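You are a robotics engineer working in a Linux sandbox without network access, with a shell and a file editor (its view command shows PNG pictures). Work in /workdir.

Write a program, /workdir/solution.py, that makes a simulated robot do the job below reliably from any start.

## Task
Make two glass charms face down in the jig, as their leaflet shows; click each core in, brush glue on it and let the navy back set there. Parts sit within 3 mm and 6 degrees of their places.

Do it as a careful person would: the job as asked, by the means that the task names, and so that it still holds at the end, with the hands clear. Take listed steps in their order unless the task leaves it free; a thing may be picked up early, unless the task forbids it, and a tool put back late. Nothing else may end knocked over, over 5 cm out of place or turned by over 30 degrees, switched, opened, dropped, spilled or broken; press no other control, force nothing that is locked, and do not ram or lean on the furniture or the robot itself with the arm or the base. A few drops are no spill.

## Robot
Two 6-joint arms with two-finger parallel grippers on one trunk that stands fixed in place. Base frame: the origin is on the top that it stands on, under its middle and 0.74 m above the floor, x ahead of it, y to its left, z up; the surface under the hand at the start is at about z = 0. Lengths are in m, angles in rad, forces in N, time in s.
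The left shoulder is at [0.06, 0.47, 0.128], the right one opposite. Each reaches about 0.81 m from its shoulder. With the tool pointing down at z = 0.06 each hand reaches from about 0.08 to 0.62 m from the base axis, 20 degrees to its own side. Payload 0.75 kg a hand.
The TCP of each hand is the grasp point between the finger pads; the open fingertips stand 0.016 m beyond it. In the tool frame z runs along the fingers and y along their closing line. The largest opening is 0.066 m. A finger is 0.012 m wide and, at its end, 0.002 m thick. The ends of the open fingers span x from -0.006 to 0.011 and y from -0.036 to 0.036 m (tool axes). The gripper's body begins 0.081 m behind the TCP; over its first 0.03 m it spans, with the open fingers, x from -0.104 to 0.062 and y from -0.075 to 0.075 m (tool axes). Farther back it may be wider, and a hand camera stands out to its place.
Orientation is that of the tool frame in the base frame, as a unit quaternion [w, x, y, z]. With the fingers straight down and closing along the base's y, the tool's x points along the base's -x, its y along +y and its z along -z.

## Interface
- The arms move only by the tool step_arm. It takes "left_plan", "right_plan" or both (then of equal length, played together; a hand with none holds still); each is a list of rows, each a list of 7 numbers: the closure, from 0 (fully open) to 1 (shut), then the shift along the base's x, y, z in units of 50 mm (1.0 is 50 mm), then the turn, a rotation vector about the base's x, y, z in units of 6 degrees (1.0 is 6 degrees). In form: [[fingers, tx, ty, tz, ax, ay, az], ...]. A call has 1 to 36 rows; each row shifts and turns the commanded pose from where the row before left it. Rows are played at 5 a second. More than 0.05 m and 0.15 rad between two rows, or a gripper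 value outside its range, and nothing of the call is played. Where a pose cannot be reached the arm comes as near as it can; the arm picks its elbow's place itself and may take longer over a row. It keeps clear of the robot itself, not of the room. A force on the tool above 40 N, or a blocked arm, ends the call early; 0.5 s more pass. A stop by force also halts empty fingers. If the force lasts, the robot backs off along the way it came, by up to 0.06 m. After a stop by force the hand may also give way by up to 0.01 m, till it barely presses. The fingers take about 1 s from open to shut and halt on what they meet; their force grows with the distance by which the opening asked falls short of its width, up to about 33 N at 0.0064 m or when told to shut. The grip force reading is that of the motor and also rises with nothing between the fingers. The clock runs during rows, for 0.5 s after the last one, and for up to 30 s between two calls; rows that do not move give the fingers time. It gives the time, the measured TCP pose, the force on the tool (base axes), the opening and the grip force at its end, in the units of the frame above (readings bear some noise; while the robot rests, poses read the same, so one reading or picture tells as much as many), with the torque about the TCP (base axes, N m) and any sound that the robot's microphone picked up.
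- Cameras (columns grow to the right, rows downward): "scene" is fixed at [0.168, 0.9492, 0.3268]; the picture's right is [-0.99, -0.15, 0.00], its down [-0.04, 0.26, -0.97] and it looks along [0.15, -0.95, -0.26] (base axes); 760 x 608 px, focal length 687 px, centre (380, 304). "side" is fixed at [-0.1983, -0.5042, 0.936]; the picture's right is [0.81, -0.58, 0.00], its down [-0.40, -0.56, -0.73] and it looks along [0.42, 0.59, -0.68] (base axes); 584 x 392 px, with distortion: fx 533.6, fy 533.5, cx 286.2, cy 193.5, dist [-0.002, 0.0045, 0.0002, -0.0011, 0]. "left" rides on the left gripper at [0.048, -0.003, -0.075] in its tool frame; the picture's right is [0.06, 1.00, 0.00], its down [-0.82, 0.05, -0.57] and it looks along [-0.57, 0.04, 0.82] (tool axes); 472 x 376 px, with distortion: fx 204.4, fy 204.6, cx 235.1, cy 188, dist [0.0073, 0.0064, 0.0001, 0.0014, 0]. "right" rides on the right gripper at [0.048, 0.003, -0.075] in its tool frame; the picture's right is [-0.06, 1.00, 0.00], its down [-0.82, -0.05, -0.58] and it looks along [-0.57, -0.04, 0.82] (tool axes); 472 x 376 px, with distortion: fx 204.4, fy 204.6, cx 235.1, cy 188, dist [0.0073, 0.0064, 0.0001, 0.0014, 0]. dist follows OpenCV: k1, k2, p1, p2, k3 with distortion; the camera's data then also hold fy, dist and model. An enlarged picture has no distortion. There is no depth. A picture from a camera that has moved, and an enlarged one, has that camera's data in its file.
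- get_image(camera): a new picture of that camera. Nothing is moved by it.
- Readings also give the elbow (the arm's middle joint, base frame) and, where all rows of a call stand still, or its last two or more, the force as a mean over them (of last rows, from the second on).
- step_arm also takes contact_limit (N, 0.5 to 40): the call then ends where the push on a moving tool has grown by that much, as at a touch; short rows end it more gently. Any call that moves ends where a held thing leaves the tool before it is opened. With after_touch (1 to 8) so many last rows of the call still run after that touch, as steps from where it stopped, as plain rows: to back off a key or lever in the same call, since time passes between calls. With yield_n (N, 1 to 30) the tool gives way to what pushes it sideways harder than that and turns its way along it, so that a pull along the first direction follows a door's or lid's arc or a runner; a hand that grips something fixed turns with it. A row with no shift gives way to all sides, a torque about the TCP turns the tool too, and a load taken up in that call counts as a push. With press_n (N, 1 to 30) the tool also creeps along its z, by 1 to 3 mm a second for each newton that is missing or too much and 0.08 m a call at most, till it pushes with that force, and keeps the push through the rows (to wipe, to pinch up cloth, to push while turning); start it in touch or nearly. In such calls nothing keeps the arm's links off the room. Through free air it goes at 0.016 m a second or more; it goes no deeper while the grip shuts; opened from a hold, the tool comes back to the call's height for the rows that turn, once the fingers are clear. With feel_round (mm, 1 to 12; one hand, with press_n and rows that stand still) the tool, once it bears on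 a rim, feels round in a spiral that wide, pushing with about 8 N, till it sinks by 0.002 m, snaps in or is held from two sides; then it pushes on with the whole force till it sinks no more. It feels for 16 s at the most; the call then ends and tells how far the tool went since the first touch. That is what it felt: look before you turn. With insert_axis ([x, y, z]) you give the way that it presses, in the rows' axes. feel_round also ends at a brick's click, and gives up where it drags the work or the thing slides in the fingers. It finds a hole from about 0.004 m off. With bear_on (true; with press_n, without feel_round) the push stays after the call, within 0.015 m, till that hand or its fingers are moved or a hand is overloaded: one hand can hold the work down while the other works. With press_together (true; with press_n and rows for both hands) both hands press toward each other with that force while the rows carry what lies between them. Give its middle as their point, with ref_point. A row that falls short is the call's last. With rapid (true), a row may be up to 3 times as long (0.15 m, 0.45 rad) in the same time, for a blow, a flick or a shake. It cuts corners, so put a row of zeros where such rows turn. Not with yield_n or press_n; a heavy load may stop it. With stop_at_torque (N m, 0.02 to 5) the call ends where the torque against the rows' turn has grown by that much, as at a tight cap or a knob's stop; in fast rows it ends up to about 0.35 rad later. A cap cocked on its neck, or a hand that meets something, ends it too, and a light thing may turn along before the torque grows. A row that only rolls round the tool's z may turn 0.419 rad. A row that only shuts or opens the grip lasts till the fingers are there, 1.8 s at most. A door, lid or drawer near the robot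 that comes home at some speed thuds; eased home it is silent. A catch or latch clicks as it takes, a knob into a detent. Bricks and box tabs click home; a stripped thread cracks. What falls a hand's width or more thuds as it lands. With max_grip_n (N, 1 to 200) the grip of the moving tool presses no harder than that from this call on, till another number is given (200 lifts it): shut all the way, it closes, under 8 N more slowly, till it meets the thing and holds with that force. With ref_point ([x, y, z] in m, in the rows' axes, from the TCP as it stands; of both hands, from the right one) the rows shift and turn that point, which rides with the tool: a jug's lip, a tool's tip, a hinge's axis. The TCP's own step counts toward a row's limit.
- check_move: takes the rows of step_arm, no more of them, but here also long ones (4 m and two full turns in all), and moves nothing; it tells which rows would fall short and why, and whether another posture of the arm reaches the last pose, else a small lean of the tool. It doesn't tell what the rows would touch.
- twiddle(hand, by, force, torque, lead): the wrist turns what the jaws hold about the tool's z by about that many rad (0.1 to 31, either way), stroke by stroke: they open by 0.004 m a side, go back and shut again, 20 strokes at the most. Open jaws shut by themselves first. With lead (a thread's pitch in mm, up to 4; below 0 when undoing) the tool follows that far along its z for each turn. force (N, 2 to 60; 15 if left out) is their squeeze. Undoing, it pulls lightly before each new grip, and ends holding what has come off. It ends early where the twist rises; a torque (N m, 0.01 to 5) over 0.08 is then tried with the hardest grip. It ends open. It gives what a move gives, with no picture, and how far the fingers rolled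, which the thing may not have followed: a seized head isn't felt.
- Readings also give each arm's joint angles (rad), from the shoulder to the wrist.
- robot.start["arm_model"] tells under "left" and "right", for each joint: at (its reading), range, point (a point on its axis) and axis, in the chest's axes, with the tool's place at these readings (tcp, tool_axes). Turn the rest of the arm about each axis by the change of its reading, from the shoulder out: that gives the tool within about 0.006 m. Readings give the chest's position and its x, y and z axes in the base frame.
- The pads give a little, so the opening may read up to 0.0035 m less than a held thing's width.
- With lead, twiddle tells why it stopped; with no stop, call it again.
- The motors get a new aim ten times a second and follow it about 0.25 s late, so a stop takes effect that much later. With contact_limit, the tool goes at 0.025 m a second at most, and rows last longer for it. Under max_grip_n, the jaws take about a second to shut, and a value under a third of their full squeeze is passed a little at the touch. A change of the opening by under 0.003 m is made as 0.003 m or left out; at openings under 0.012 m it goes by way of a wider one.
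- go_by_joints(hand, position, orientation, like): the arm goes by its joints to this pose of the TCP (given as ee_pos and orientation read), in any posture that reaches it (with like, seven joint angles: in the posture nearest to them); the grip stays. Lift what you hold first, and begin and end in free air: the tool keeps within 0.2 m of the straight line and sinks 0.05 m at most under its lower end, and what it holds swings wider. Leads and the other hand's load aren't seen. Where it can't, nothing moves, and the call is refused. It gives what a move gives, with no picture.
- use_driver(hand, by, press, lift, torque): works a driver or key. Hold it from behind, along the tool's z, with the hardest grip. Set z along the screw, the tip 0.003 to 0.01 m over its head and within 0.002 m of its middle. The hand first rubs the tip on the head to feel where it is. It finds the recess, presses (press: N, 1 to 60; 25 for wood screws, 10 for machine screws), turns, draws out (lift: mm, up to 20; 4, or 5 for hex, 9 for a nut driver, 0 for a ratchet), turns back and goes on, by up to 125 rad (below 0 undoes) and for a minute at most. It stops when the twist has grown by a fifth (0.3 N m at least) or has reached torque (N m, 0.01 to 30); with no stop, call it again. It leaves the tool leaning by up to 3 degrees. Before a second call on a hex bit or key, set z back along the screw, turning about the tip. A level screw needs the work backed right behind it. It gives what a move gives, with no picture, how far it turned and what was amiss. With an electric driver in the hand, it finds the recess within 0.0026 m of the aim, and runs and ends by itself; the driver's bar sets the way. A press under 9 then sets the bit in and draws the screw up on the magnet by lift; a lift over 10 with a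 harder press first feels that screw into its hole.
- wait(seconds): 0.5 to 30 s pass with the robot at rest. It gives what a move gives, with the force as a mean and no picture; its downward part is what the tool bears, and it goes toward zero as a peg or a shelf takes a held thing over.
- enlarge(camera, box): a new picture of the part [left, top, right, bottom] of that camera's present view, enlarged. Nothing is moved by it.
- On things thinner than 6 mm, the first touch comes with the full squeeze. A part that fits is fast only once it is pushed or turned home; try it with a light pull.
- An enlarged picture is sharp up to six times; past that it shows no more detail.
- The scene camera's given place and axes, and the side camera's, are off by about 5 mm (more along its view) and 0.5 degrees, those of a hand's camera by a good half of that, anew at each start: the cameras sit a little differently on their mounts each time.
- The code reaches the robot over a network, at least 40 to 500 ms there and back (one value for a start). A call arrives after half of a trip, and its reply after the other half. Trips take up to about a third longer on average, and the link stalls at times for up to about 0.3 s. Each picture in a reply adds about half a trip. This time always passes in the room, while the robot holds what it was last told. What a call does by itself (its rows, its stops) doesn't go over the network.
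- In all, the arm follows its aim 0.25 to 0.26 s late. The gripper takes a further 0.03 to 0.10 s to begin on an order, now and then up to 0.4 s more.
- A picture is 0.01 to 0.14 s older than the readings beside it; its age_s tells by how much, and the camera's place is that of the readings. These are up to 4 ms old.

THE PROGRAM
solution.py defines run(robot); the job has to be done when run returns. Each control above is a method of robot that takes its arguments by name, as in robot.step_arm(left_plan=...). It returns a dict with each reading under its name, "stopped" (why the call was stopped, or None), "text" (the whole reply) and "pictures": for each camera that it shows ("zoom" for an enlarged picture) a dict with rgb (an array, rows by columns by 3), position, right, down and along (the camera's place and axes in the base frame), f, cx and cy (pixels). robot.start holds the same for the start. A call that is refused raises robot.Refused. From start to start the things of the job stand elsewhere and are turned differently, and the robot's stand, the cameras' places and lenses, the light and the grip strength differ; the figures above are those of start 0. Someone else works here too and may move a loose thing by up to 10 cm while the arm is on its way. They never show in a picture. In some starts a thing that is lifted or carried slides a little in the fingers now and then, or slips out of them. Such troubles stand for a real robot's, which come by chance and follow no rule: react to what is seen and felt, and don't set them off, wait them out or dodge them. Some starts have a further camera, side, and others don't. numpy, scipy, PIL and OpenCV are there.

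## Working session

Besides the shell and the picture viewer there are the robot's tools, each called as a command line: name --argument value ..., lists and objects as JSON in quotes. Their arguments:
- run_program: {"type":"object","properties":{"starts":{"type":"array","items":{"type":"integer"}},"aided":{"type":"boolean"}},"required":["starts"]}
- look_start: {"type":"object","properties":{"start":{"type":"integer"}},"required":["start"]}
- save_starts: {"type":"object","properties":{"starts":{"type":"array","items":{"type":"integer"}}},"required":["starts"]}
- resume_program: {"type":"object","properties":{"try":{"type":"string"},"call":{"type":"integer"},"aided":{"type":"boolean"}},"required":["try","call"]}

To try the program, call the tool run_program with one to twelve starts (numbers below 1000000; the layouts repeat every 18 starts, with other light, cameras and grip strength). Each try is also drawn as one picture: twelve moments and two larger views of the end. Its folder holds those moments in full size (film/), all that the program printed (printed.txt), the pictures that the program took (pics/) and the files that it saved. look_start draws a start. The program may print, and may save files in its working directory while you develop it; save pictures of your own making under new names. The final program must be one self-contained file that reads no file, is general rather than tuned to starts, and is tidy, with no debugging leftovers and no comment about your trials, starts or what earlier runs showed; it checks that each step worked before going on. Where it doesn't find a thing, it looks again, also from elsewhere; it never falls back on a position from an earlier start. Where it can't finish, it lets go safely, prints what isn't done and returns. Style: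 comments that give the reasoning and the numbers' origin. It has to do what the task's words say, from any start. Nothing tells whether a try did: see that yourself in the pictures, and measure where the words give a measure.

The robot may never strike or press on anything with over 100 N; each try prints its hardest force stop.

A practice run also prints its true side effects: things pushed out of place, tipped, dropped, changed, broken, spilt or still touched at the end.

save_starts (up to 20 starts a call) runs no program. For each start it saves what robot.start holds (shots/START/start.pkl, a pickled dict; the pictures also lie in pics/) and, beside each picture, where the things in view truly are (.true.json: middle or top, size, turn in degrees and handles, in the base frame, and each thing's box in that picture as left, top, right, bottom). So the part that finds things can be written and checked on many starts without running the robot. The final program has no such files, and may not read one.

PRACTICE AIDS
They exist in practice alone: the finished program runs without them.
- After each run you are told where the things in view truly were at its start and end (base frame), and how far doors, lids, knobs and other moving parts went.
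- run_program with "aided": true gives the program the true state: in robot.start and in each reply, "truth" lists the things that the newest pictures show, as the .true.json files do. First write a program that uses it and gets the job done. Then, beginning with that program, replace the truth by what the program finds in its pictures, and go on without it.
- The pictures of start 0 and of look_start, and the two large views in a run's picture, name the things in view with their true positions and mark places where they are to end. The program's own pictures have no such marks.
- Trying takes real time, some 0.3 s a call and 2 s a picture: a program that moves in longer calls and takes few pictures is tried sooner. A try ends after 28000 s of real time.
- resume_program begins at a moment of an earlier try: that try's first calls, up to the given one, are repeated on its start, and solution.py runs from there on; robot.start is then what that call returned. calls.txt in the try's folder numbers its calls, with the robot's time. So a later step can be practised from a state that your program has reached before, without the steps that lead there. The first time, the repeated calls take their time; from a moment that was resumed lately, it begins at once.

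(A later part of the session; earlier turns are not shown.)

run_program --starts '[42,43,44,45,46,47,48,49,50,51,52,53]' --aided true

```text
start 42: the program ran to its end; ended at 1316 s after 485 calls; force stops 0; side effects: none; picture: runs/062_start42/film.png
truly, at the start (base frame, m): brass bezel middle [0.405, 0.185, 0.004], turned -65.0 degrees; glass cabochon middle [0.187, 0.374, 0.018], turned -88.0 degrees; picture disc middle [0.269, 0.307, 0.019], turned -88.0 degrees; navy card back middle [0.341, 0.309, 0.019], turned -88.0 degrees; brass bezel middle [0.379, -0.065, 0.008], turned -175.0 degrees; glass cabochon middle [0.18, -0.086, 0.018], turned -80.0 degrees; picture disc middle [0.247, -0.004, 0.019], turned -80.0 degrees; navy card back middle [0.318, 0.009, 0.019], turned -80.0 degrees; inked core middle [0.267, 0.377, 0.02], turned -88.0 degrees; inked core middle [0.259, -0.073, 0.02], turned -80.0 degrees; album page middle [0.375, -0.463, 0.017], turned -90.0 degrees; album page middle [0.375, -0.551, 0.017], turned -90.0 degrees; album front cover middle [0.375, -0.375, 0.018], turned -90.0 degrees; album leaflet middle [0.559, -0.375, 0.133], turned -90.0 degrees; page board middle [0.375, -0.375, 0.008], turned -90.0 degrees; nut board middle [0.245, -0.525, 0.004], turned -90.0 degrees
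truly, at the end (base frame, m): brass bezel middle [0.294, 0.2, 0.024], turned -90.0 degrees; glass cabochon middle [0.285, 0.2, 0.02], turned -91.0 degrees; picture disc middle [0.285, 0.2, 0.024], turned -91.0 degrees; navy card back middle [0.285, 0.2, 0.028], turned -91.0 degrees; brass bezel middle [0.295, 0.12, 0.024], turned -91.0 degrees; glass cabochon middle [0.285, 0.12, 0.02], turned -90.0 degrees; picture disc middle [0.285, 0.12, 0.024], turned -90.0 degrees; navy card back middle [0.286, 0.12, 0.028], turned -88.0 degrees; inked core middle [0.285, 0.2, 0.026], turned -90.0 degrees; inked core middle [0.285, 0.12, 0.026], turned -89.0 degrees; album page middle [0.375, -0.463, 0.017], turned -90.0 degrees; album page middle [0.375, -0.551, 0.017], turned -90.0 degrees; album front cover middle [0.375, -0.375, 0.018], turned -90.0 degrees; album leaflet middle [0.559, -0.375, 0.133], turned -90.0 degrees; page board middle [0.375, -0.375, 0.008], turned -90.0 degrees; left layer board middle [0.263, 0.341, 0.009], turned -88.0 degrees
 86 Trouble: the held thing has left the fingers.
172 Trouble: the right bezel lies askew.
485 Done: both charms are made.
485 ! time 1224

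start 43: the program ran to its end; ended at 1245 s after 424 calls; force stops 0; side effects: none; picture: runs/062_start43/film.png
truly, at the start (base frame, m): brass bezel middle [0.403, 0.253, 0.004], turned -39.0 degrees; glass cabochon middle [0.202, 0.436, 0.018], turned -87.0 degrees; picture disc middle [0.285, 0.37, 0.019], turned -87.0 degrees; navy card back middle [0.357, 0.373, 0.019], turned -87.0 degrees; brass bezel middle [0.284, -0.033, 0.012], turned 48.0 degrees; glass cabochon middle [0.194, -0.042, 0.018], turned -109.0 degrees; picture disc middle [0.292, -0.002, 0.019], turned -109.0 degrees; navy card back middle [0.361, -0.026, 0.019], turned -109.0 degrees; inked core middle [0.282, 0.44, 0.02], turned -87.0 degrees; inked core middle [0.27, -0.068, 0.02], turned -109.0 degrees; album page middle [0.375, -0.463, 0.017], turned -90.0 degrees; album page middle [0.375, -0.551, 0.017], turned -90.0 degrees; album front cover middle [0.375, -0.375, 0.018], turned -90.0 degrees; album leaflet middle [0.559, -0.375, 0.133], turned -90.0 degrees; page board middle [0.375, -0.375, 0.008], turned -90.0 degrees; nut board middle [0.245, -0.525, 0.004], turned -90.0 degrees
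truly, at the end (base frame, m): brass bezel middle [0.294, 0.201, 0.024], turned -89.0 degrees; glass cabochon middle [0.284, 0.2, 0.02], turned -90.0 degrees; picture disc middle [0.284, 0.2, 0.024], turned -91.0 degrees; navy card back middle [0.284, 0.2, 0.028], turned -91.0 degrees; brass bezel middle [0.294, 0.121, 0.024], turned -87.0 degrees; glass cabochon middle [0.284, 0.121, 0.02], turned -89.0 degrees; picture disc middle [0.284, 0.121, 0.024], turned -90.0 degrees; navy card back middle [0.285, 0.121, 0.028], turned -88.0 degrees; inked core middle [0.284, 0.2, 0.026], turned -90.0 degrees; inked core middle [0.284, 0.12, 0.026], turned -88.0 degrees; album page middle [0.375, -0.463, 0.017], turned -90.0 degrees; album page middle [0.375, -0.551, 0.017], turned -90.0 degrees; album front cover middle [0.375, -0.375, 0.018], turned -90.0 degrees; album leaflet middle [0.559, -0.375, 0.133], turned -90.0 degrees; page board middle [0.375, -0.375, 0.008], turned -90.0 degrees; nut board middle [0.245, -0.525, 0.004], turned -90.0 degrees
 64 Trouble: the left bezel lies askew.
424 Done: both charms are made.
424 ! time 1152

start 44: the program ran to its end; ended at 1104 s after 373 calls; force stops 0; side effects: none; picture: runs/062_start44/film.png
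truly, at the start (base frame, m): brass bezel middle [0.463, 0.216, 0.004], turned -27.0 degrees; glass cabochon middle [0.276, 0.457, 0.018], turned -111.0 degrees; picture disc middle [0.326, 0.363, 0.019], turned -111.0 degrees; navy card back middle [0.393, 0.337, 0.019], turned -111.0 degrees; brass bezel middle [0.267, 0.132, 0.004], turned -153.0 degrees; glass cabochon middle [0.228, -0.057, 0.018], turned -95.0 degrees; picture disc middle [0.314, 0.006, 0.019], turned -95.0 degrees; navy card back middle [0.386, 0.0, 0.019], turned -95.0 degrees; inked core middle [0.351, 0.428, 0.02], turned -111.0 degrees; inked core middle [0.308, -0.064, 0.02], turned -95.0 degrees; album page middle [0.425, -0.463, 0.017], turned -90.0 degrees; album page middle [0.425, -0.551, 0.017], turned -90.0 degrees; album front cover middle [0.425, -0.375, 0.018], turned -90.0 degrees; page board middle [0.425, -0.375, 0.008], turned -90.0 degrees; nut board middle [0.295, -0.525, 0.004], turned -90.0 degrees; album back cover middle [0.285, -0.375, 0.012], turned -90.0 degrees
truly, at the end (base frame, m): brass bezel middle [0.345, 0.2, 0.024], turned -90.0 degrees; glass cabochon middle [0.335, 0.2, 0.02], turned -90.0 degrees; picture disc middle [0.335, 0.2, 0.024], turned -90.0 degrees; navy card back middle [0.335, 0.2, 0.028], turned -90.0 degrees; brass bezel middle [0.345, 0.12, 0.024], turned -89.0 degrees; glass cabochon middle [0.336, 0.12, 0.02], turned -90.0 degrees; picture disc middle [0.335, 0.12, 0.024], turned -89.0 degrees; navy card back middle [0.335, 0.121, 0.028], turned -89.0 degrees; inked core middle [0.335, 0.2, 0.026], turned -89.0 degrees; inked core middle [0.335, 0.12, 0.026], turned -91.0 degrees; album page middle [0.425, -0.463, 0.017], turned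 -90.0 degrees; album page middle [0.425, -0.551, 0.017], turned -90.0 degrees; album front cover middle [0.425, -0.375, 0.018], turned -90.0 degrees; page board middle [0.425, -0.375, 0.008], turned -90.0 degrees; nut board middle [0.295, -0.525, 0.004], turned -90.0 degrees; album back cover middle [0.285, -0.375, 0.012], turned -90.0 degrees
373 Done: both charms are made.
373 ! time 1012

start 45: the program ran to its end; ended at 1129 s after 371 calls; force stops 0; side effects: none; picture: runs/062_start45/film.png
truly, at the start (base frame, m): brass bezel middle [0.415, 0.097, 0.004], turned 91.0 degrees; glass cabochon middle [0.17, 0.351, 0.018], turned -77.0 degrees; picture disc middle [0.264, 0.3, 0.019], turned -77.0 degrees; navy card back middle [0.334, 0.316, 0.019], turned -77.0 degrees; brass bezel middle [0.2, 0.191, 0.004], turned 62.0 degrees; glass cabochon middle [0.235, -0.08, 0.018], turned -83.0 degrees; picture disc middle [0.306, -0.001, 0.019], turned -83.0 degrees; navy card back middle [0.378, 0.008, 0.019], turned -83.0 degrees; inked core middle [0.248, 0.369, 0.02], turned -77.0 degrees; inked core middle [0.315, -0.071, 0.02], turned -83.0 degrees; album page middle [0.375, -0.463, 0.017], turned -90.0 degrees; album page middle [0.375, -0.551, 0.017], turned -90.0 degrees; album front cover middle [0.375, -0.375, 0.018], turned -90.0 degrees; album leaflet middle [0.559, -0.375, 0.133], turned -90.0 degrees; page board middle [0.375, -0.375, 0.008], turned -90.0 degrees; nut board middle [0.245, -0.525, 0.004], turned -90.0 degrees
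truly, at the end (base frame, m): brass bezel middle [0.294, 0.12, 0.024], turned -91.0 degrees; glass cabochon middle [0.284, 0.201, 0.02], turned -92.0 degrees; picture disc middle [0.284, 0.2, 0.024], turned -95.0 degrees; navy card back middle [0.285, 0.201, 0.028], turned -91.0 degrees; brass bezel middle [0.294, 0.2, 0.024], turned -88.0 degrees; glass cabochon middle [0.285, 0.12, 0.02], turned -86.0 degrees; picture disc middle [0.285, 0.12, 0.024], turned -96.0 degrees; navy card back middle [0.285, 0.121, 0.028], turned -89.0 degrees; inked core middle [0.284, 0.2, 0.026], turned -91.0 degrees; inked core middle [0.285, 0.121, 0.026], turned -90.0 degrees; album page middle [0.375, -0.463, 0.017], turned -90.0 degrees; album page middle [0.375, -0.551, 0.017], turned -90.0 degrees; album front cover middle [0.375, -0.375, 0.018], turned -90.0 degrees; album leaflet middle [0.559, -0.375, 0.133], turned -90.0 degrees; page board middle [0.375, -0.375, 0.008], turned -90.0 degrees; left layer board middle [0.251, 0.333, 0.009], turned -77.0 degrees
371 Done: both charms are made.
371 ! time 1036

start 46: the program ran to its end; ended at 1157 s after 418 calls; force stops 0; side effects: none; picture: runs/062_start46/film.png
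truly, at the start (base frame, m): brass bezel middle [0.408, 0.092, 0.004], turned -137.0 degrees; glass cabochon middle [0.212, 0.45, 0.018], turned -88.0 degrees; picture disc middle [0.294, 0.383, 0.019], turned -88.0 degrees; navy card back middle [0.366, 0.385, 0.019], turned -88.0 degrees; brass bezel middle [0.144, 0.102, 0.004], turned 92.0 degrees; glass cabochon middle [0.25, -0.08, 0.018], turned -90.0 degrees; picture disc middle [0.33, -0.01, 0.019], turned -90.0 degrees; navy card back middle [0.402, -0.01, 0.019], turned -90.0 degrees; inked core middle [0.292, 0.453, 0.02], turned -88.0 degrees; inked core middle [0.33, -0.08, 0.02], turned -90.0 degrees; album page middle [0.375, -0.463, 0.017], turned -90.0 degrees; album page middle [0.375, -0.551, 0.017], turned -90.0 degrees; album front cover middle [0.375, -0.375, 0.018], turned -90.0 degrees; album leaflet middle [0.559, -0.375, 0.133], turned -90.0 degrees; page board middle [0.375, -0.375, 0.008], turned -90.0 degrees; sample charm middle [0.366, 0.455, 0.014], turned -88.0 degrees
truly, at the end (base frame, m): brass bezel middle [0.294, 0.12, 0.024], turned -90.0 degrees; glass cabochon middle [0.285, 0.2, 0.02], turned -88.0 degrees; picture disc middle [0.286, 0.2, 0.024], turned -90.0 degrees; navy card back middle [0.285, 0.201, 0.028], turned -90.0 degrees; brass bezel middle [0.295, 0.201, 0.024], turned -88.0 degrees; glass cabochon middle [0.284, 0.121, 0.02], turned -88.0 degrees; picture disc middle [0.284, 0.12, 0.024], turned -89.0 degrees; navy card back middle [0.284, 0.12, 0.028], turned -89.0 degrees; inked core middle [0.285, 0.2, 0.026], turned -90.0 degrees; inked core middle [0.284, 0.12, 0.026], turned -89.0 degrees; album page middle [0.375, -0.463, 0.017], turned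 -90.0 degrees; album page middle [0.375, -0.551, 0.017], turned -90.0 degrees; album front cover middle [0.375, -0.375, 0.018], turned -90.0 degrees; album leaflet middle [0.559, -0.375, 0.133], turned -90.0 degrees; page board middle [0.375, -0.375, 0.008], turned -90.0 degrees; album page middle [0.375, -0.287, 0.017], turned -90.0 degrees
 46 Trouble: the left bezel isn't where it was.
418 Done: both charms are made.
418 ! time 1065

start 47: the program ran to its end; ended at 1235 s after 387 calls; force stops 0; side effects: none; picture: runs/062_start47/film.png
truly, at the start (base frame, m): brass bezel middle [0.248, 0.277, 0.004], turned -47.0 degrees; glass cabochon middle [0.247, 0.465, 0.018], turned -100.0 degrees; picture disc middle [0.313, 0.382, 0.019], turned -100.0 degrees; navy card back middle [0.383, 0.369, 0.019], turned -100.0 degrees; brass bezel middle [0.385, 0.131, 0.004], turned 32.0 degrees; glass cabochon middle [0.241, -0.089, 0.018], turned -90.0 degrees; picture disc middle [0.321, -0.02, 0.019], turned -90.0 degrees; navy card back middle [0.393, -0.02, 0.019], turned -90.0 degrees; inked core middle [0.325, 0.451, 0.02], turned -100.0 degrees; inked core middle [0.321, -0.09, 0.02], turned -90.0 degrees; brush glue middle [0.386, -0.09, 0.068], turned -90.0 degrees; right layer board middle [0.316, -0.055, 0.022], turned -90.0 degrees; left layer board middle [0.314, 0.417, 0.009], turned -100.0 degrees; sample charm middle [0.398, 0.437, 0.014], turned -100.0 degrees; spine strap middle [0.235, -0.199, 0.021], turned -90.0 degrees; album page middle [0.375, -0.199, 0.017], turned -90.0 degrees
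truly, at the end (base frame, m): brass bezel middle [0.294, 0.2, 0.024], turned -89.0 degrees; glass cabochon middle [0.285, 0.2, 0.02], turned -92.0 degrees; picture disc middle [0.284, 0.2, 0.024], turned -92.0 degrees; navy card back middle [0.284, 0.2, 0.028], turned -92.0 degrees; brass bezel middle [0.294, 0.12, 0.024], turned -90.0 degrees; glass cabochon middle [0.284, 0.121, 0.02], turned -88.0 degrees; picture disc middle [0.284, 0.12, 0.024], turned -91.0 degrees; navy card back middle [0.285, 0.12, 0.028], turned -89.0 degrees; inked core middle [0.284, 0.2, 0.026], turned -91.0 degrees; inked core middle [0.285, 0.12, 0.026], turned -89.0 degrees; album front cover middle [0.375, -0.375, 0.018], turned -90.0 degrees; album page middle [0.375, -0.463, 0.017], turned -90.0 degrees; page board middle [0.375, -0.375, 0.008], turned -90.0 degrees; album page middle [0.375, -0.287, 0.017], turned -90.0 degrees; album back cover middle [0.235, -0.375, 0.012], turned -90.0 degrees; album leaflet middle [0.559, -0.375, 0.133], turned -90.0 degrees
387 Done: both charms are made.
387 ! time 1142

start 48: the program ran to its end; ended at 1087 s after 381 calls; force stops 0; side effects: none; picture: runs/062_start48/film.png
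truly, at the start (base frame, m): brass bezel middle [0.375, 0.475, 0.004], turned 80.0 degrees; glass cabochon middle [0.253, 0.374, 0.018], turned -84.0 degrees; picture disc middle [0.34, 0.313, 0.019], turned -84.0 degrees; navy card back middle [0.412, 0.321, 0.019], turned -84.0 degrees; brass bezel middle [0.152, -0.032, 0.004], turned 145.0 degrees; glass cabochon middle [0.253, -0.093, 0.018], turned -91.0 degrees; picture disc middle [0.334, -0.024, 0.019], turned -91.0 degrees; navy card back middle [0.406, -0.024, 0.019], turned -91.0 degrees; inked core middle [0.333, 0.383, 0.02], turned -84.0 degrees; inked core middle [0.333, -0.094, 0.02], turned -91.0 degrees; album page middle [0.375, -0.463, 0.017], turned -90.0 degrees; album page middle [0.375, -0.551, 0.017], turned -90.0 degrees; album front cover middle [0.375, -0.375, 0.018], turned -90.0 degrees; album leaflet middle [0.559, -0.375, 0.133], turned -90.0 degrees; page board middle [0.375, -0.375, 0.008], turned -90.0 degrees; nut board middle [0.245, -0.525, 0.004], turned -90.0 degrees
truly, at the end (base frame, m): brass bezel middle [0.294, 0.2, 0.024], turned -93.0 degrees; glass cabochon middle [0.284, 0.201, 0.02], turned -94.0 degrees; picture disc middle [0.284, 0.201, 0.024], turned -95.0 degrees; navy card back middle [0.284, 0.2, 0.028], turned -92.0 degrees; brass bezel middle [0.294, 0.12, 0.024], turned -90.0 degrees; glass cabochon middle [0.284, 0.12, 0.02], turned -90.0 degrees; picture disc middle [0.284, 0.12, 0.024], turned -91.0 degrees; navy card back middle [0.284, 0.12, 0.028], turned -89.0 degrees; inked core middle [0.284, 0.2, 0.026], turned -94.0 degrees; inked core middle [0.284, 0.12, 0.026], turned -90.0 degrees; album page middle [0.375, -0.463, 0.017], turned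 -90.0 degrees; album page middle [0.375, -0.551, 0.017], turned -90.0 degrees; album front cover middle [0.375, -0.375, 0.018], turned -90.0 degrees; album leaflet middle [0.559, -0.375, 0.133], turned -90.0 degrees; page board middle [0.375, -0.375, 0.008], turned -90.0 degrees; nut board middle [0.245, -0.525, 0.004], turned -90.0 degrees
381 Done: both charms are made.
381 ! time 995

start 49: the program ran to its end; ended at 1287 s after 393 calls; force stops 0; side effects: none; picture: runs/062_start49/film.png
truly, at the start (base frame, m): brass bezel middle [0.141, 0.134, 0.004], turned -50.0 degrees; glass cabochon middle [0.241, 0.447, 0.018], turned -100.0 degrees; picture disc middle [0.308, 0.364, 0.019], turned -100.0 degrees; navy card back middle [0.379, 0.352, 0.019], turned -100.0 degrees; brass bezel middle [0.389, 0.154, 0.004], turned 173.0 degrees; glass cabochon middle [0.125, -0.07, 0.018], turned -90.0 degrees; picture disc middle [0.206, -0.001, 0.019], turned -90.0 degrees; navy card back middle [0.278, -0.002, 0.019], turned -90.0 degrees; inked core middle [0.32, 0.433, 0.02], turned -100.0 degrees; inked core middle [0.205, -0.071, 0.02], turned -90.0 degrees; album page middle [0.375, -0.463, 0.017], turned -90.0 degrees; album page middle [0.375, -0.551, 0.017], turned -90.0 degrees; album front cover middle [0.375, -0.375, 0.018], turned -90.0 degrees; album leaflet middle [0.559, -0.375, 0.133], turned -90.0 degrees; page board middle [0.375, -0.375, 0.008], turned -90.0 degrees; nut board middle [0.245, -0.525, 0.004], turned -90.0 degrees
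truly, at the end (base frame, m): brass bezel middle [0.294, 0.12, 0.024], turned -91.0 degrees; glass cabochon middle [0.285, 0.201, 0.02], turned -92.0 degrees; picture disc middle [0.285, 0.201, 0.024], turned -93.0 degrees; navy card back middle [0.285, 0.201, 0.028], turned -91.0 degrees; brass bezel middle [0.294, 0.2, 0.024], turned -91.0 degrees; glass cabochon middle [0.284, 0.12, 0.02], turned -89.0 degrees; picture disc middle [0.284, 0.12, 0.024], turned -91.0 degrees; navy card back middle [0.285, 0.12, 0.028], turned -88.0 degrees; inked core middle [0.285, 0.201, 0.026], turned -92.0 degrees; inked core middle [0.284, 0.12, 0.026], turned -90.0 degrees; album page middle [0.375, -0.463, 0.017], turned -90.0 degrees; album page middle [0.375, -0.551, 0.017], turned -90.0 degrees; album front cover middle [0.375, -0.375, 0.018], turned -90.0 degrees; album leaflet middle [0.559, -0.375, 0.133], turned -90.0 degrees; page board middle [0.375, -0.375, 0.008], turned -90.0 degrees; nut board middle [0.245, -0.525, 0.004], turned -90.0 degrees
393 Done: both charms are made.
393 ! time 1194

start 50: the program ran to its end; ended at 1136 s after 398 calls; force stops 0; side effects: none; picture: runs/062_start50/film.png
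truly, at the start (base frame, m): brass bezel middle [0.2, 0.145, 0.004], turned -145.0 degrees; glass cabochon middle [0.161, 0.36, 0.018], turned -78.0 degrees; picture disc middle [0.254, 0.309, 0.019], turned -78.0 degrees; navy card back middle [0.325, 0.324, 0.019], turned -78.0 degrees; brass bezel middle [0.375, 0.203, 0.004], turned 178.0 degrees; glass cabochon middle [0.208, -0.086, 0.018], turned -86.0 degrees; picture disc middle [0.283, -0.011, 0.019], turned -86.0 degrees; navy card back middle [0.355, -0.006, 0.019], turned -86.0 degrees; inked core middle [0.24, 0.377, 0.02], turned -78.0 degrees; inked core middle [0.288, -0.081, 0.02], turned -86.0 degrees; album page middle [0.375, -0.463, 0.017], turned -90.0 degrees; album page middle [0.375, -0.551, 0.017], turned -90.0 degrees; album front cover middle [0.375, -0.375, 0.018], turned -90.0 degrees; album leaflet middle [0.559, -0.375, 0.133], turned -90.0 degrees; page board middle [0.375, -0.375, 0.008], turned -90.0 degrees; sample charm middle [0.312, 0.393, 0.014], turned -78.0 degrees
truly, at the end (base frame, m): brass bezel middle [0.295, 0.119, 0.024], turned -91.0 degrees; glass cabochon middle [0.285, 0.2, 0.02], turned -92.0 degrees; picture disc middle [0.285, 0.2, 0.024], turned -98.0 degrees; navy card back middle [0.285, 0.199, 0.028], turned -91.0 degrees; brass bezel middle [0.295, 0.2, 0.024], turned -90.0 degrees; glass cabochon middle [0.285, 0.12, 0.02], turned -89.0 degrees; picture disc middle [0.285, 0.12, 0.024], turned -90.0 degrees; navy card back middle [0.285, 0.12, 0.028], turned -89.0 degrees; inked core middle [0.285, 0.2, 0.026], turned -94.0 degrees; inked core middle [0.285, 0.12, 0.026], turned -89.0 degrees; album page middle [0.375, -0.463, 0.017], turned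 -90.0 degrees; album page middle [0.375, -0.551, 0.017], turned -90.0 degrees; album front cover middle [0.375, -0.375, 0.018], turned -90.0 degrees; album leaflet middle [0.559, -0.375, 0.133], turned -90.0 degrees; page board middle [0.375, -0.375, 0.008], turned -90.0 degrees; left layer board middle [0.242, 0.342, 0.009], turned -78.0 degrees
165 Trouble: the held thing has left the fingers.
179 Trouble: the left picture didn't lie right.
398 Done: both charms are made.
398 ! time 1044

start 51: the program ran to its end; ended at 1052 s after 409 calls; force stops 0; side effects: none; picture: runs/062_start51/film.png
truly, at the start (base frame, m): brass bezel middle [0.417, 0.176, 0.004], turned 149.0 degrees; glass cabochon middle [0.22, 0.432, 0.018], turned -110.0 degrees; picture disc middle [0.27, 0.339, 0.019], turned -110.0 degrees; navy card back middle [0.338, 0.314, 0.019], turned -110.0 degrees; brass bezel middle [0.148, 0.194, 0.004], turned -136.0 degrees; glass cabochon middle [0.228, -0.063, 0.018], turned -100.0 degrees; picture disc middle [0.319, -0.008, 0.019], turned -100.0 degrees; navy card back middle [0.39, -0.02, 0.019], turned -100.0 degrees; inked core middle [0.295, 0.404, 0.02], turned -110.0 degrees; inked core middle [0.307, -0.077, 0.02], turned -100.0 degrees; album page middle [0.375, -0.463, 0.017], turned -90.0 degrees; album page middle [0.375, -0.551, 0.017], turned -90.0 degrees; album front cover middle [0.375, -0.375, 0.018], turned -90.0 degrees; album leaflet middle [0.559, -0.375, 0.133], turned -90.0 degrees; page board middle [0.375, -0.375, 0.008], turned -90.0 degrees; nut board middle [0.245, -0.525, 0.004], turned -90.0 degrees
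truly, at the end (base frame, m): brass bezel middle [0.295, 0.12, 0.024], turned -91.0 degrees; glass cabochon middle [0.285, 0.199, 0.02], turned -89.0 degrees; picture disc middle [0.285, 0.2, 0.024], turned -91.0 degrees; navy card back middle [0.338, 0.314, 0.019], turned -110.0 degrees; brass bezel middle [0.294, 0.2, 0.024], turned -91.0 degrees; glass cabochon middle [0.285, 0.12, 0.02], turned -91.0 degrees; picture disc middle [0.271, 0.049, 0.007], turned -118.0 degrees; navy card back middle [0.39, -0.02, 0.019], turned -100.0 degrees; inked core middle [0.295, 0.404, 0.02], turned -110.0 degrees; inked core middle [0.307, -0.076, 0.02], turned -100.0 degrees; album page middle [0.375, -0.463, 0.017], turned -90.0 degrees; brush glue middle [0.371, -0.087, 0.068], turned -100.0 degrees; album page middle [0.375, -0.551, 0.017], turned -90.0 degrees; right layer board middle [0.308, -0.041, 0.022], turned -100.0 degrees; album front cover middle [0.375, -0.375, 0.018], turned -90.0 degrees; album leaflet middle [0.559, -0.375, 0.133], turned -90.0 degrees
177 Trouble: the held thing has left the fingers.
194 Trouble: the held thing has left the fingers.
231 Trouble: the fingers didn't close on the picture.
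265 Trouble: the fingers didn't close on the picture.
328 Trouble: the right picture isn't where it was.
407 Not done, because the right picture can't be taken where it lies: laying the right picture, laying the left core, clicking the left core in, laying the right core, clicking the right core in, gluing the left core, gluing the r
409 ! time 1051

start 52: the program ran to its end; ended at 1239 s after 445 calls; force stops 0; side effects: none; picture: runs/062_start52/film.png
truly, at the start (base frame, m): brass bezel middle [0.233, 0.377, 0.012], turned 33.0 degrees; glass cabochon middle [0.208, 0.458, 0.018], turned -102.0 degrees; picture disc middle [0.272, 0.373, 0.019], turned -102.0 degrees; navy card back middle [0.343, 0.359, 0.019], turned -102.0 degrees; brass bezel middle [0.392, 0.03, 0.009], turned -95.0 degrees; glass cabochon middle [0.25, -0.094, 0.018], turned -87.0 degrees; picture disc middle [0.327, -0.021, 0.019], turned -87.0 degrees; navy card back middle [0.399, -0.017, 0.019], turned -87.0 degrees; inked core middle [0.287, 0.442, 0.02], turned -102.0 degrees; inked core middle [0.33, -0.091, 0.02], turned -87.0 degrees; album page middle [0.375, -0.463, 0.017], turned -90.0 degrees; album page middle [0.375, -0.551, 0.017], turned -90.0 degrees; album front cover middle [0.375, -0.375, 0.018], turned -90.0 degrees; album leaflet middle [0.559, -0.375, 0.133], turned -90.0 degrees; page board middle [0.375, -0.375, 0.008], turned -90.0 degrees; sample charm middle [0.359, 0.427, 0.014], turned -102.0 degrees
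truly, at the end (base frame, m): brass bezel middle [0.295, 0.2, 0.024], turned -90.0 degrees; glass cabochon middle [0.286, 0.201, 0.02], turned -91.0 degrees; picture disc middle [0.286, 0.2, 0.024], turned -91.0 degrees; navy card back middle [0.286, 0.2, 0.028], turned -91.0 degrees; brass bezel middle [0.294, 0.12, 0.024], turned -91.0 degrees; glass cabochon middle [0.285, 0.121, 0.02], turned -88.0 degrees; picture disc middle [0.285, 0.121, 0.024], turned -91.0 degrees; navy card back middle [0.284, 0.121, 0.028], turned -89.0 degrees; inked core middle [0.286, 0.2, 0.026], turned -92.0 degrees; inked core middle [0.285, 0.12, 0.026], turned -90.0 degrees; album page middle [0.375, -0.463, 0.017], turned -90.0 degrees; album page middle [0.375, -0.551, 0.017], turned -90.0 degrees; album front cover middle [0.375, -0.375, 0.018], turned -90.0 degrees; album leaflet middle [0.559, -0.375, 0.133], turned -90.0 degrees; page board middle [0.375, -0.375, 0.008], turned -90.0 degrees; nut board middle [0.245, -0.525, 0.004], turned -90.0 degrees
153 Trouble: the held thing has left the fingers.
173 Trouble: the left glass didn't lie right.
445 Done: both charms are made.
445 ! time 1148

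start 53: the program ran to its end; ended at 1116 s after 403 calls; force stops 0; side effects: none; picture: runs/062_start53/film.png
truly, at the start (base frame, m): brass bezel middle [0.403, 0.135, 0.004], turned -157.0 degrees; glass cabochon middle [0.208, 0.437, 0.018], turned -81.0 degrees; picture disc middle [0.298, 0.381, 0.019], turned -81.0 degrees; navy card back middle [0.369, 0.393, 0.019], turned -81.0 degrees; brass bezel middle [0.118, 0.194, 0.004], turned 43.0 degrees; glass cabochon middle [0.268, -0.091, 0.018], turned -88.0 degrees; picture disc middle [0.345, -0.018, 0.019], turned -88.0 degrees; navy card back middle [0.417, -0.016, 0.019], turned -88.0 degrees; inked core middle [0.287, 0.45, 0.02], turned -81.0 degrees; inked core middle [0.348, -0.088, 0.02], turned -88.0 degrees; album page middle [0.375, -0.463, 0.017], turned -90.0 degrees; album page middle [0.375, -0.551, 0.017], turned -90.0 degrees; album front cover middle [0.375, -0.375, 0.018], turned -90.0 degrees; album leaflet middle [0.559, -0.375, 0.133], turned -90.0 degrees; page board middle [0.375, -0.375, 0.008], turned -90.0 degrees; album page middle [0.375, -0.287, 0.017], turned -90.0 degrees
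truly, at the end (base frame, m): brass bezel middle [0.294, 0.12, 0.024], turned -91.0 degrees; glass cabochon middle [0.284, 0.2, 0.02], turned -85.0 degrees; picture disc middle [0.284, 0.2, 0.024], turned -92.0 degrees; navy card back middle [0.288, 0.205, 0.028], turned -90.0 degrees; brass bezel middle [0.293, 0.2, 0.024], turned -91.0 degrees; glass cabochon middle [0.285, 0.12, 0.02], turned -90.0 degrees; picture disc middle [0.284, 0.12, 0.024], turned -91.0 degrees; navy card back middle [0.418, -0.017, 0.019], turned -88.0 degrees; inked core middle [0.284, 0.2, 0.026], turned -91.0 degrees; inked core middle [0.285, 0.12, 0.026], turned -90.0 degrees; album page middle [0.375, -0.463, 0.017], turned -90.0 degrees; album page middle [0.375, -0.551, 0.017], turned -90.0 degrees; album front cover middle [0.375, -0.375, 0.018], turned -90.0 degrees; album leaflet middle [0.559, -0.375, 0.133], turned -90.0 degrees; page board middle [0.375, -0.375, 0.008], turned -90.0 degrees; nut board middle [0.245, -0.525, 0.004], turned -90.0 degrees
 51 Trouble: there is no clear way.
334 Trouble: the held thing has left the fingers.
349 Trouble: the left back didn't lie right.
362 Trouble: the left back didn't lie right.
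375 Trouble: the left back didn't lie right.
388 Trouble: the left back didn't lie right.
401 Trouble: the left back didn't lie right.
401 Not done, because the left back didn't lie right: laying the left back, laying the right back, letting the glue set.
403 ! time 1116
```

```bash
cd /workdir && ls && cat runs/062_start51/log.txt | head -120
```

```text
__pycache__
exp
fin.sh
mk.sh
pics
runs
shots
solution.py
src
src_bak1
src_bak2
src_old
start0
tools
view
 38 cal [ -0.46   0.18  -1.65   5.86   0.55  -3.68  -3.72  -2.1  -61.8    2.1   37.87  11.87   1.98  19.09  11.49  18.03   0.59  -0.35   4.12   0.84  -0.29   2.53]
 42   examine bezel [147.15 205.02   0.22] 0 0.9 
 46 bezel 1 [ 0.16  0.07 -0.25] 0.95 yaw -64 lean 0
 49    pick [ 0.2   0.59 -0.37]
 55    held [ 0.32  0.02 -0.01] 0.9 0.92
 56   tab -1
 61    lay [ 0.21  0.61 -2.26]
 66    inspect tab -1 0.93 TRUE bra(294,200 y-91 t0 z28)
 66    bezel at [-0.45 -0.29  0.04] 0
 70   examine bezel [428.05 193.98   0.37] 1 0.98 
 74 bezel -1 [-0.31 -0.3   0.26] 0.96 yaw -133 lean 0
 77    pick [-0.01  0.41 -0.37]
 83    held [0.44 0.46 0.52] -0.4 0.9
 84   tab 1
 90    lay [ 0.11  1.06 -2.62]
 95    inspect tab 0 0.94 TRUE bra(295,120 y-91 t0 z28)
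 95    bezel at [ 0.84 -0.53 -0.53] 0
 99 glass 1 [-0.29  0.33  1.94] 0.85 yaw -24 lean 0
103    pick [ 0.03 -0.13  0.24]
109    held [ 0.29 -0.06  0.05] 0.2 0.83
109    nest [-0.21  0.08  0.44] 0.75 [-0.32 -0.25] 0.9
111    lay [ -0.03   0.25 -11.23]
116    nest [ 0.35 -0.06  0.16] 0.79 [-0.48 -0.27] 0.98
116    in bezel 0.84 0.84
116    inspect tab 0 0 TRUE gla(285,199 y-89 t0 z23) bra(294,200 y-91 t0 z28)
116    disc at [ 0.18 -0.42  0.  ] 0
116    tab 0
120 glass -1 [ 0.16 -0.21  0.77] 1.0 yaw -36 lean 0
125    pick [ 0.57  0.34 -0.21]
131    held [ 0.25 -0.14  0.47] 2.2 0.9
131    nest [-0.02 -0.03  0.24] 0.8 [ 0.64 -0.38] 0.97
138    lay [  0.3    0.33 -12.11]
143    nest [-0.01 -0.09  0.16] 0.88 [ 0.56 -0.42] 0.97
143    in bezel 0.78 0.78
143    inspect tab 0 0 TRUE bra(295,120 y-91 t0 z28) gla(285,120 y-91 t0 z23)
143    disc at [ 0.05 -0.25  0.  ] 0
143    tab 0
147 picture 1 [0.02 0.25 1.42] 1.0 yaw -69 lean 0
153    pick [-1.01 -0.17  0.14]
159    held [-0.14  0.02 -0.15] 0.4 0.94
159    nest [ 0.3  -0.15  0.5 ] 0.76 [-0.52 -0.19] 0.95
161    lay [ -0.28  -0.34 -13.14]
166    nest [0.02 0.11 0.25] 0.83 [-0.47 -0.24] 0.82
166    in bezel 1.0 1.0
166    inspect tab 0 0 TRUE gla(285,199 y-89 t0 z23) pic(285,200 y-91 t0 z24) bra(294,200 y-91 t0 z28)
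166    disc at [0.37 0.24 0.  ] 0
166    tab 0
170 picture -1 [ 0.4  -0.07  0.59] 1.0 yaw -96 lean 0
175    pick [ 0.06 -0.62  0.07]
177 Trouble: the held thing has left the fingers.
184   examine picture [328.43  -0.44  19.18] 1 1.0 
187 picture -1 [ 0.04 -0.22 -0.32] 1.0 yaw -96 lean 0
192    pick [ 0.9   0.55 -0.42]
194 Trouble: the held thing has left the fingers.
201   examine picture [313.55   0.09   9.66] 18 0.49 
213 board 1 [-0.25  0.13  0.  ] 0
213 board -1 [-0.27 -0.21  0.  ] 0
215   ring [237.07 -57.88  11.  ] 0.88
219   examine picture [244.95 -61.61  -9.9 ] 1 1.0 
219   ring [309.17   0.22  11.  ] 0.87
223   examine picture [309.56   1.55  15.5 ] 15 1.0 
227 picture -1 [-0.15 -0.05 -0.6 ] 0.69 yaw -32 lean 15
230    pick [ 0.51 -0.02 -0.57]
231 Trouble: the fingers didn't close on the picture.
238   examine picture [307.61  -0.78  14.88] 12 1.0 
245   slide from [-0.75 -0.71 -3.37] by [-8.86 15.67  0.  ] 0
246    slid [ 1.8  -5.54 -2.32] -0.1
247    slid [-0.28 -1.33 -3.89] -0.2
248    slid [-0.69 -0.83 -4.09] -0.2
254   examine picture [299.77   7.92  14.43] 11 1.0 
258 picture -1 [ 0.04 -0.46 -0.99] 1.0 yaw -177 lean -9
264    pick [ 0.68  0.33 -0.55]
265 Trouble: the fingers didn't close on the picture.
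272   examine picture [298.26  12.14  17.5 ] 27 0.18 
284 board 1 [-0.14  0.03 -0.  ] 0
284 board -1 [ 0.31  0.34 -0.  ] 0
286   ring [298.69 -12.51  11.  ] 0.94
290   examine picture [298.6  -12.99   8.08] 1 1.0 
296   slide from [-0.11 -2.16 -4.16] by [-24.16  42.26   0.  ] 0
297    slid [ 3.86 -1.18  0.16] 0.1
298    slid [1.16 0.36 0.49] -0.1
299    slid [-0.2  -0.35  0.06] -0.4
300    slid [-8.11 -5.9   0.35] -0.5
301    slid [-7.04 -4.02  0.1 ] -0.5
302    slid [-3.43 -0.52  0.13] -0.0
303    slid [0.35 1.38 0.27] 0.2
309 picture -1 [3.05 0.58 0.81] 1.0 yaw 81 lean 0
309   edge [13.46  0.03  0.04] 1.0
318   slide from [ 0.13 -0.52 -3.42] by [ 1.66 10.53 -0.  ] 0
319    slid [-3.24 -6.71 -0.01] -0.2
320    slid [-3.22 -2.65 -0.08] -0.3
321    slid [-2.52 -1.16 -0.02] -0.1
322    slid [-1.64  0.27 -0.11] -0.2
328 picture -1 [3.04 3.92 0.4 ] 0.42 yaw 81 lean 0
328 Trouble: the right picture isn't where it was.
333   examine picture [281.42  47.24   7.77] 22 1.0 
340   slide from [-0.14 -0.93 -4.4 ] by [ 3.28 17.7   0.  ] 0
341    slid [-4.49 -8.35 -1.15] -0.1
342    slid [-3.5  -2.64 -2.36] -0.4
343    slid [-3.14 -1.68 -2.47] -0.2
344    slid [-0.51  0.68 -2.75] 0.1
350   examine picture [279.73  56.     7.03] 10 0.99 
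359   slide from [ 0.38 -0.7  -5.43] by [ 4.56 17.41  0.  ] 0
360    slid [-5.25 -8.34 -1.4 ] -0.2
361    slid [-4.51 -5.08 -1.61] -0.7
362    slid [-3.63 -3.48 -1.84] -0.4
363    slid [-1.94 -1.32 -1.75] -0.1
364    slid [-1.76 -1.07 -1.67] -0.0
365    slid [-1.74 -1.1  -1.71] -0.0
366    slid [-1.64 -1.09 -1.71] -0.0
367    slid [-1.59 -1.06 -1.65] 0.1
373   examine picture [280.55  61.78  18.37] 16 0.58 
385 board 1 [0.19 0.02 0.  ] 0
385 board -1 [0.1  0.44 0.  ] 0
387   ring [278.9   57.35  11.  ] 0.77
391   examine picture [278.94  56.37   6.98] 9 0.97 
398   slide from [ 0.47 -1.   -5.51] by [ 4.9  17.32  0.  ] 0
399    slid [-5.3  -9.62 -1.27] -0.2
400    slid [-4.15 -4.52 -1.59] -0.7
401    slid [-3.13 -2.39 -1.51] -0.4
```

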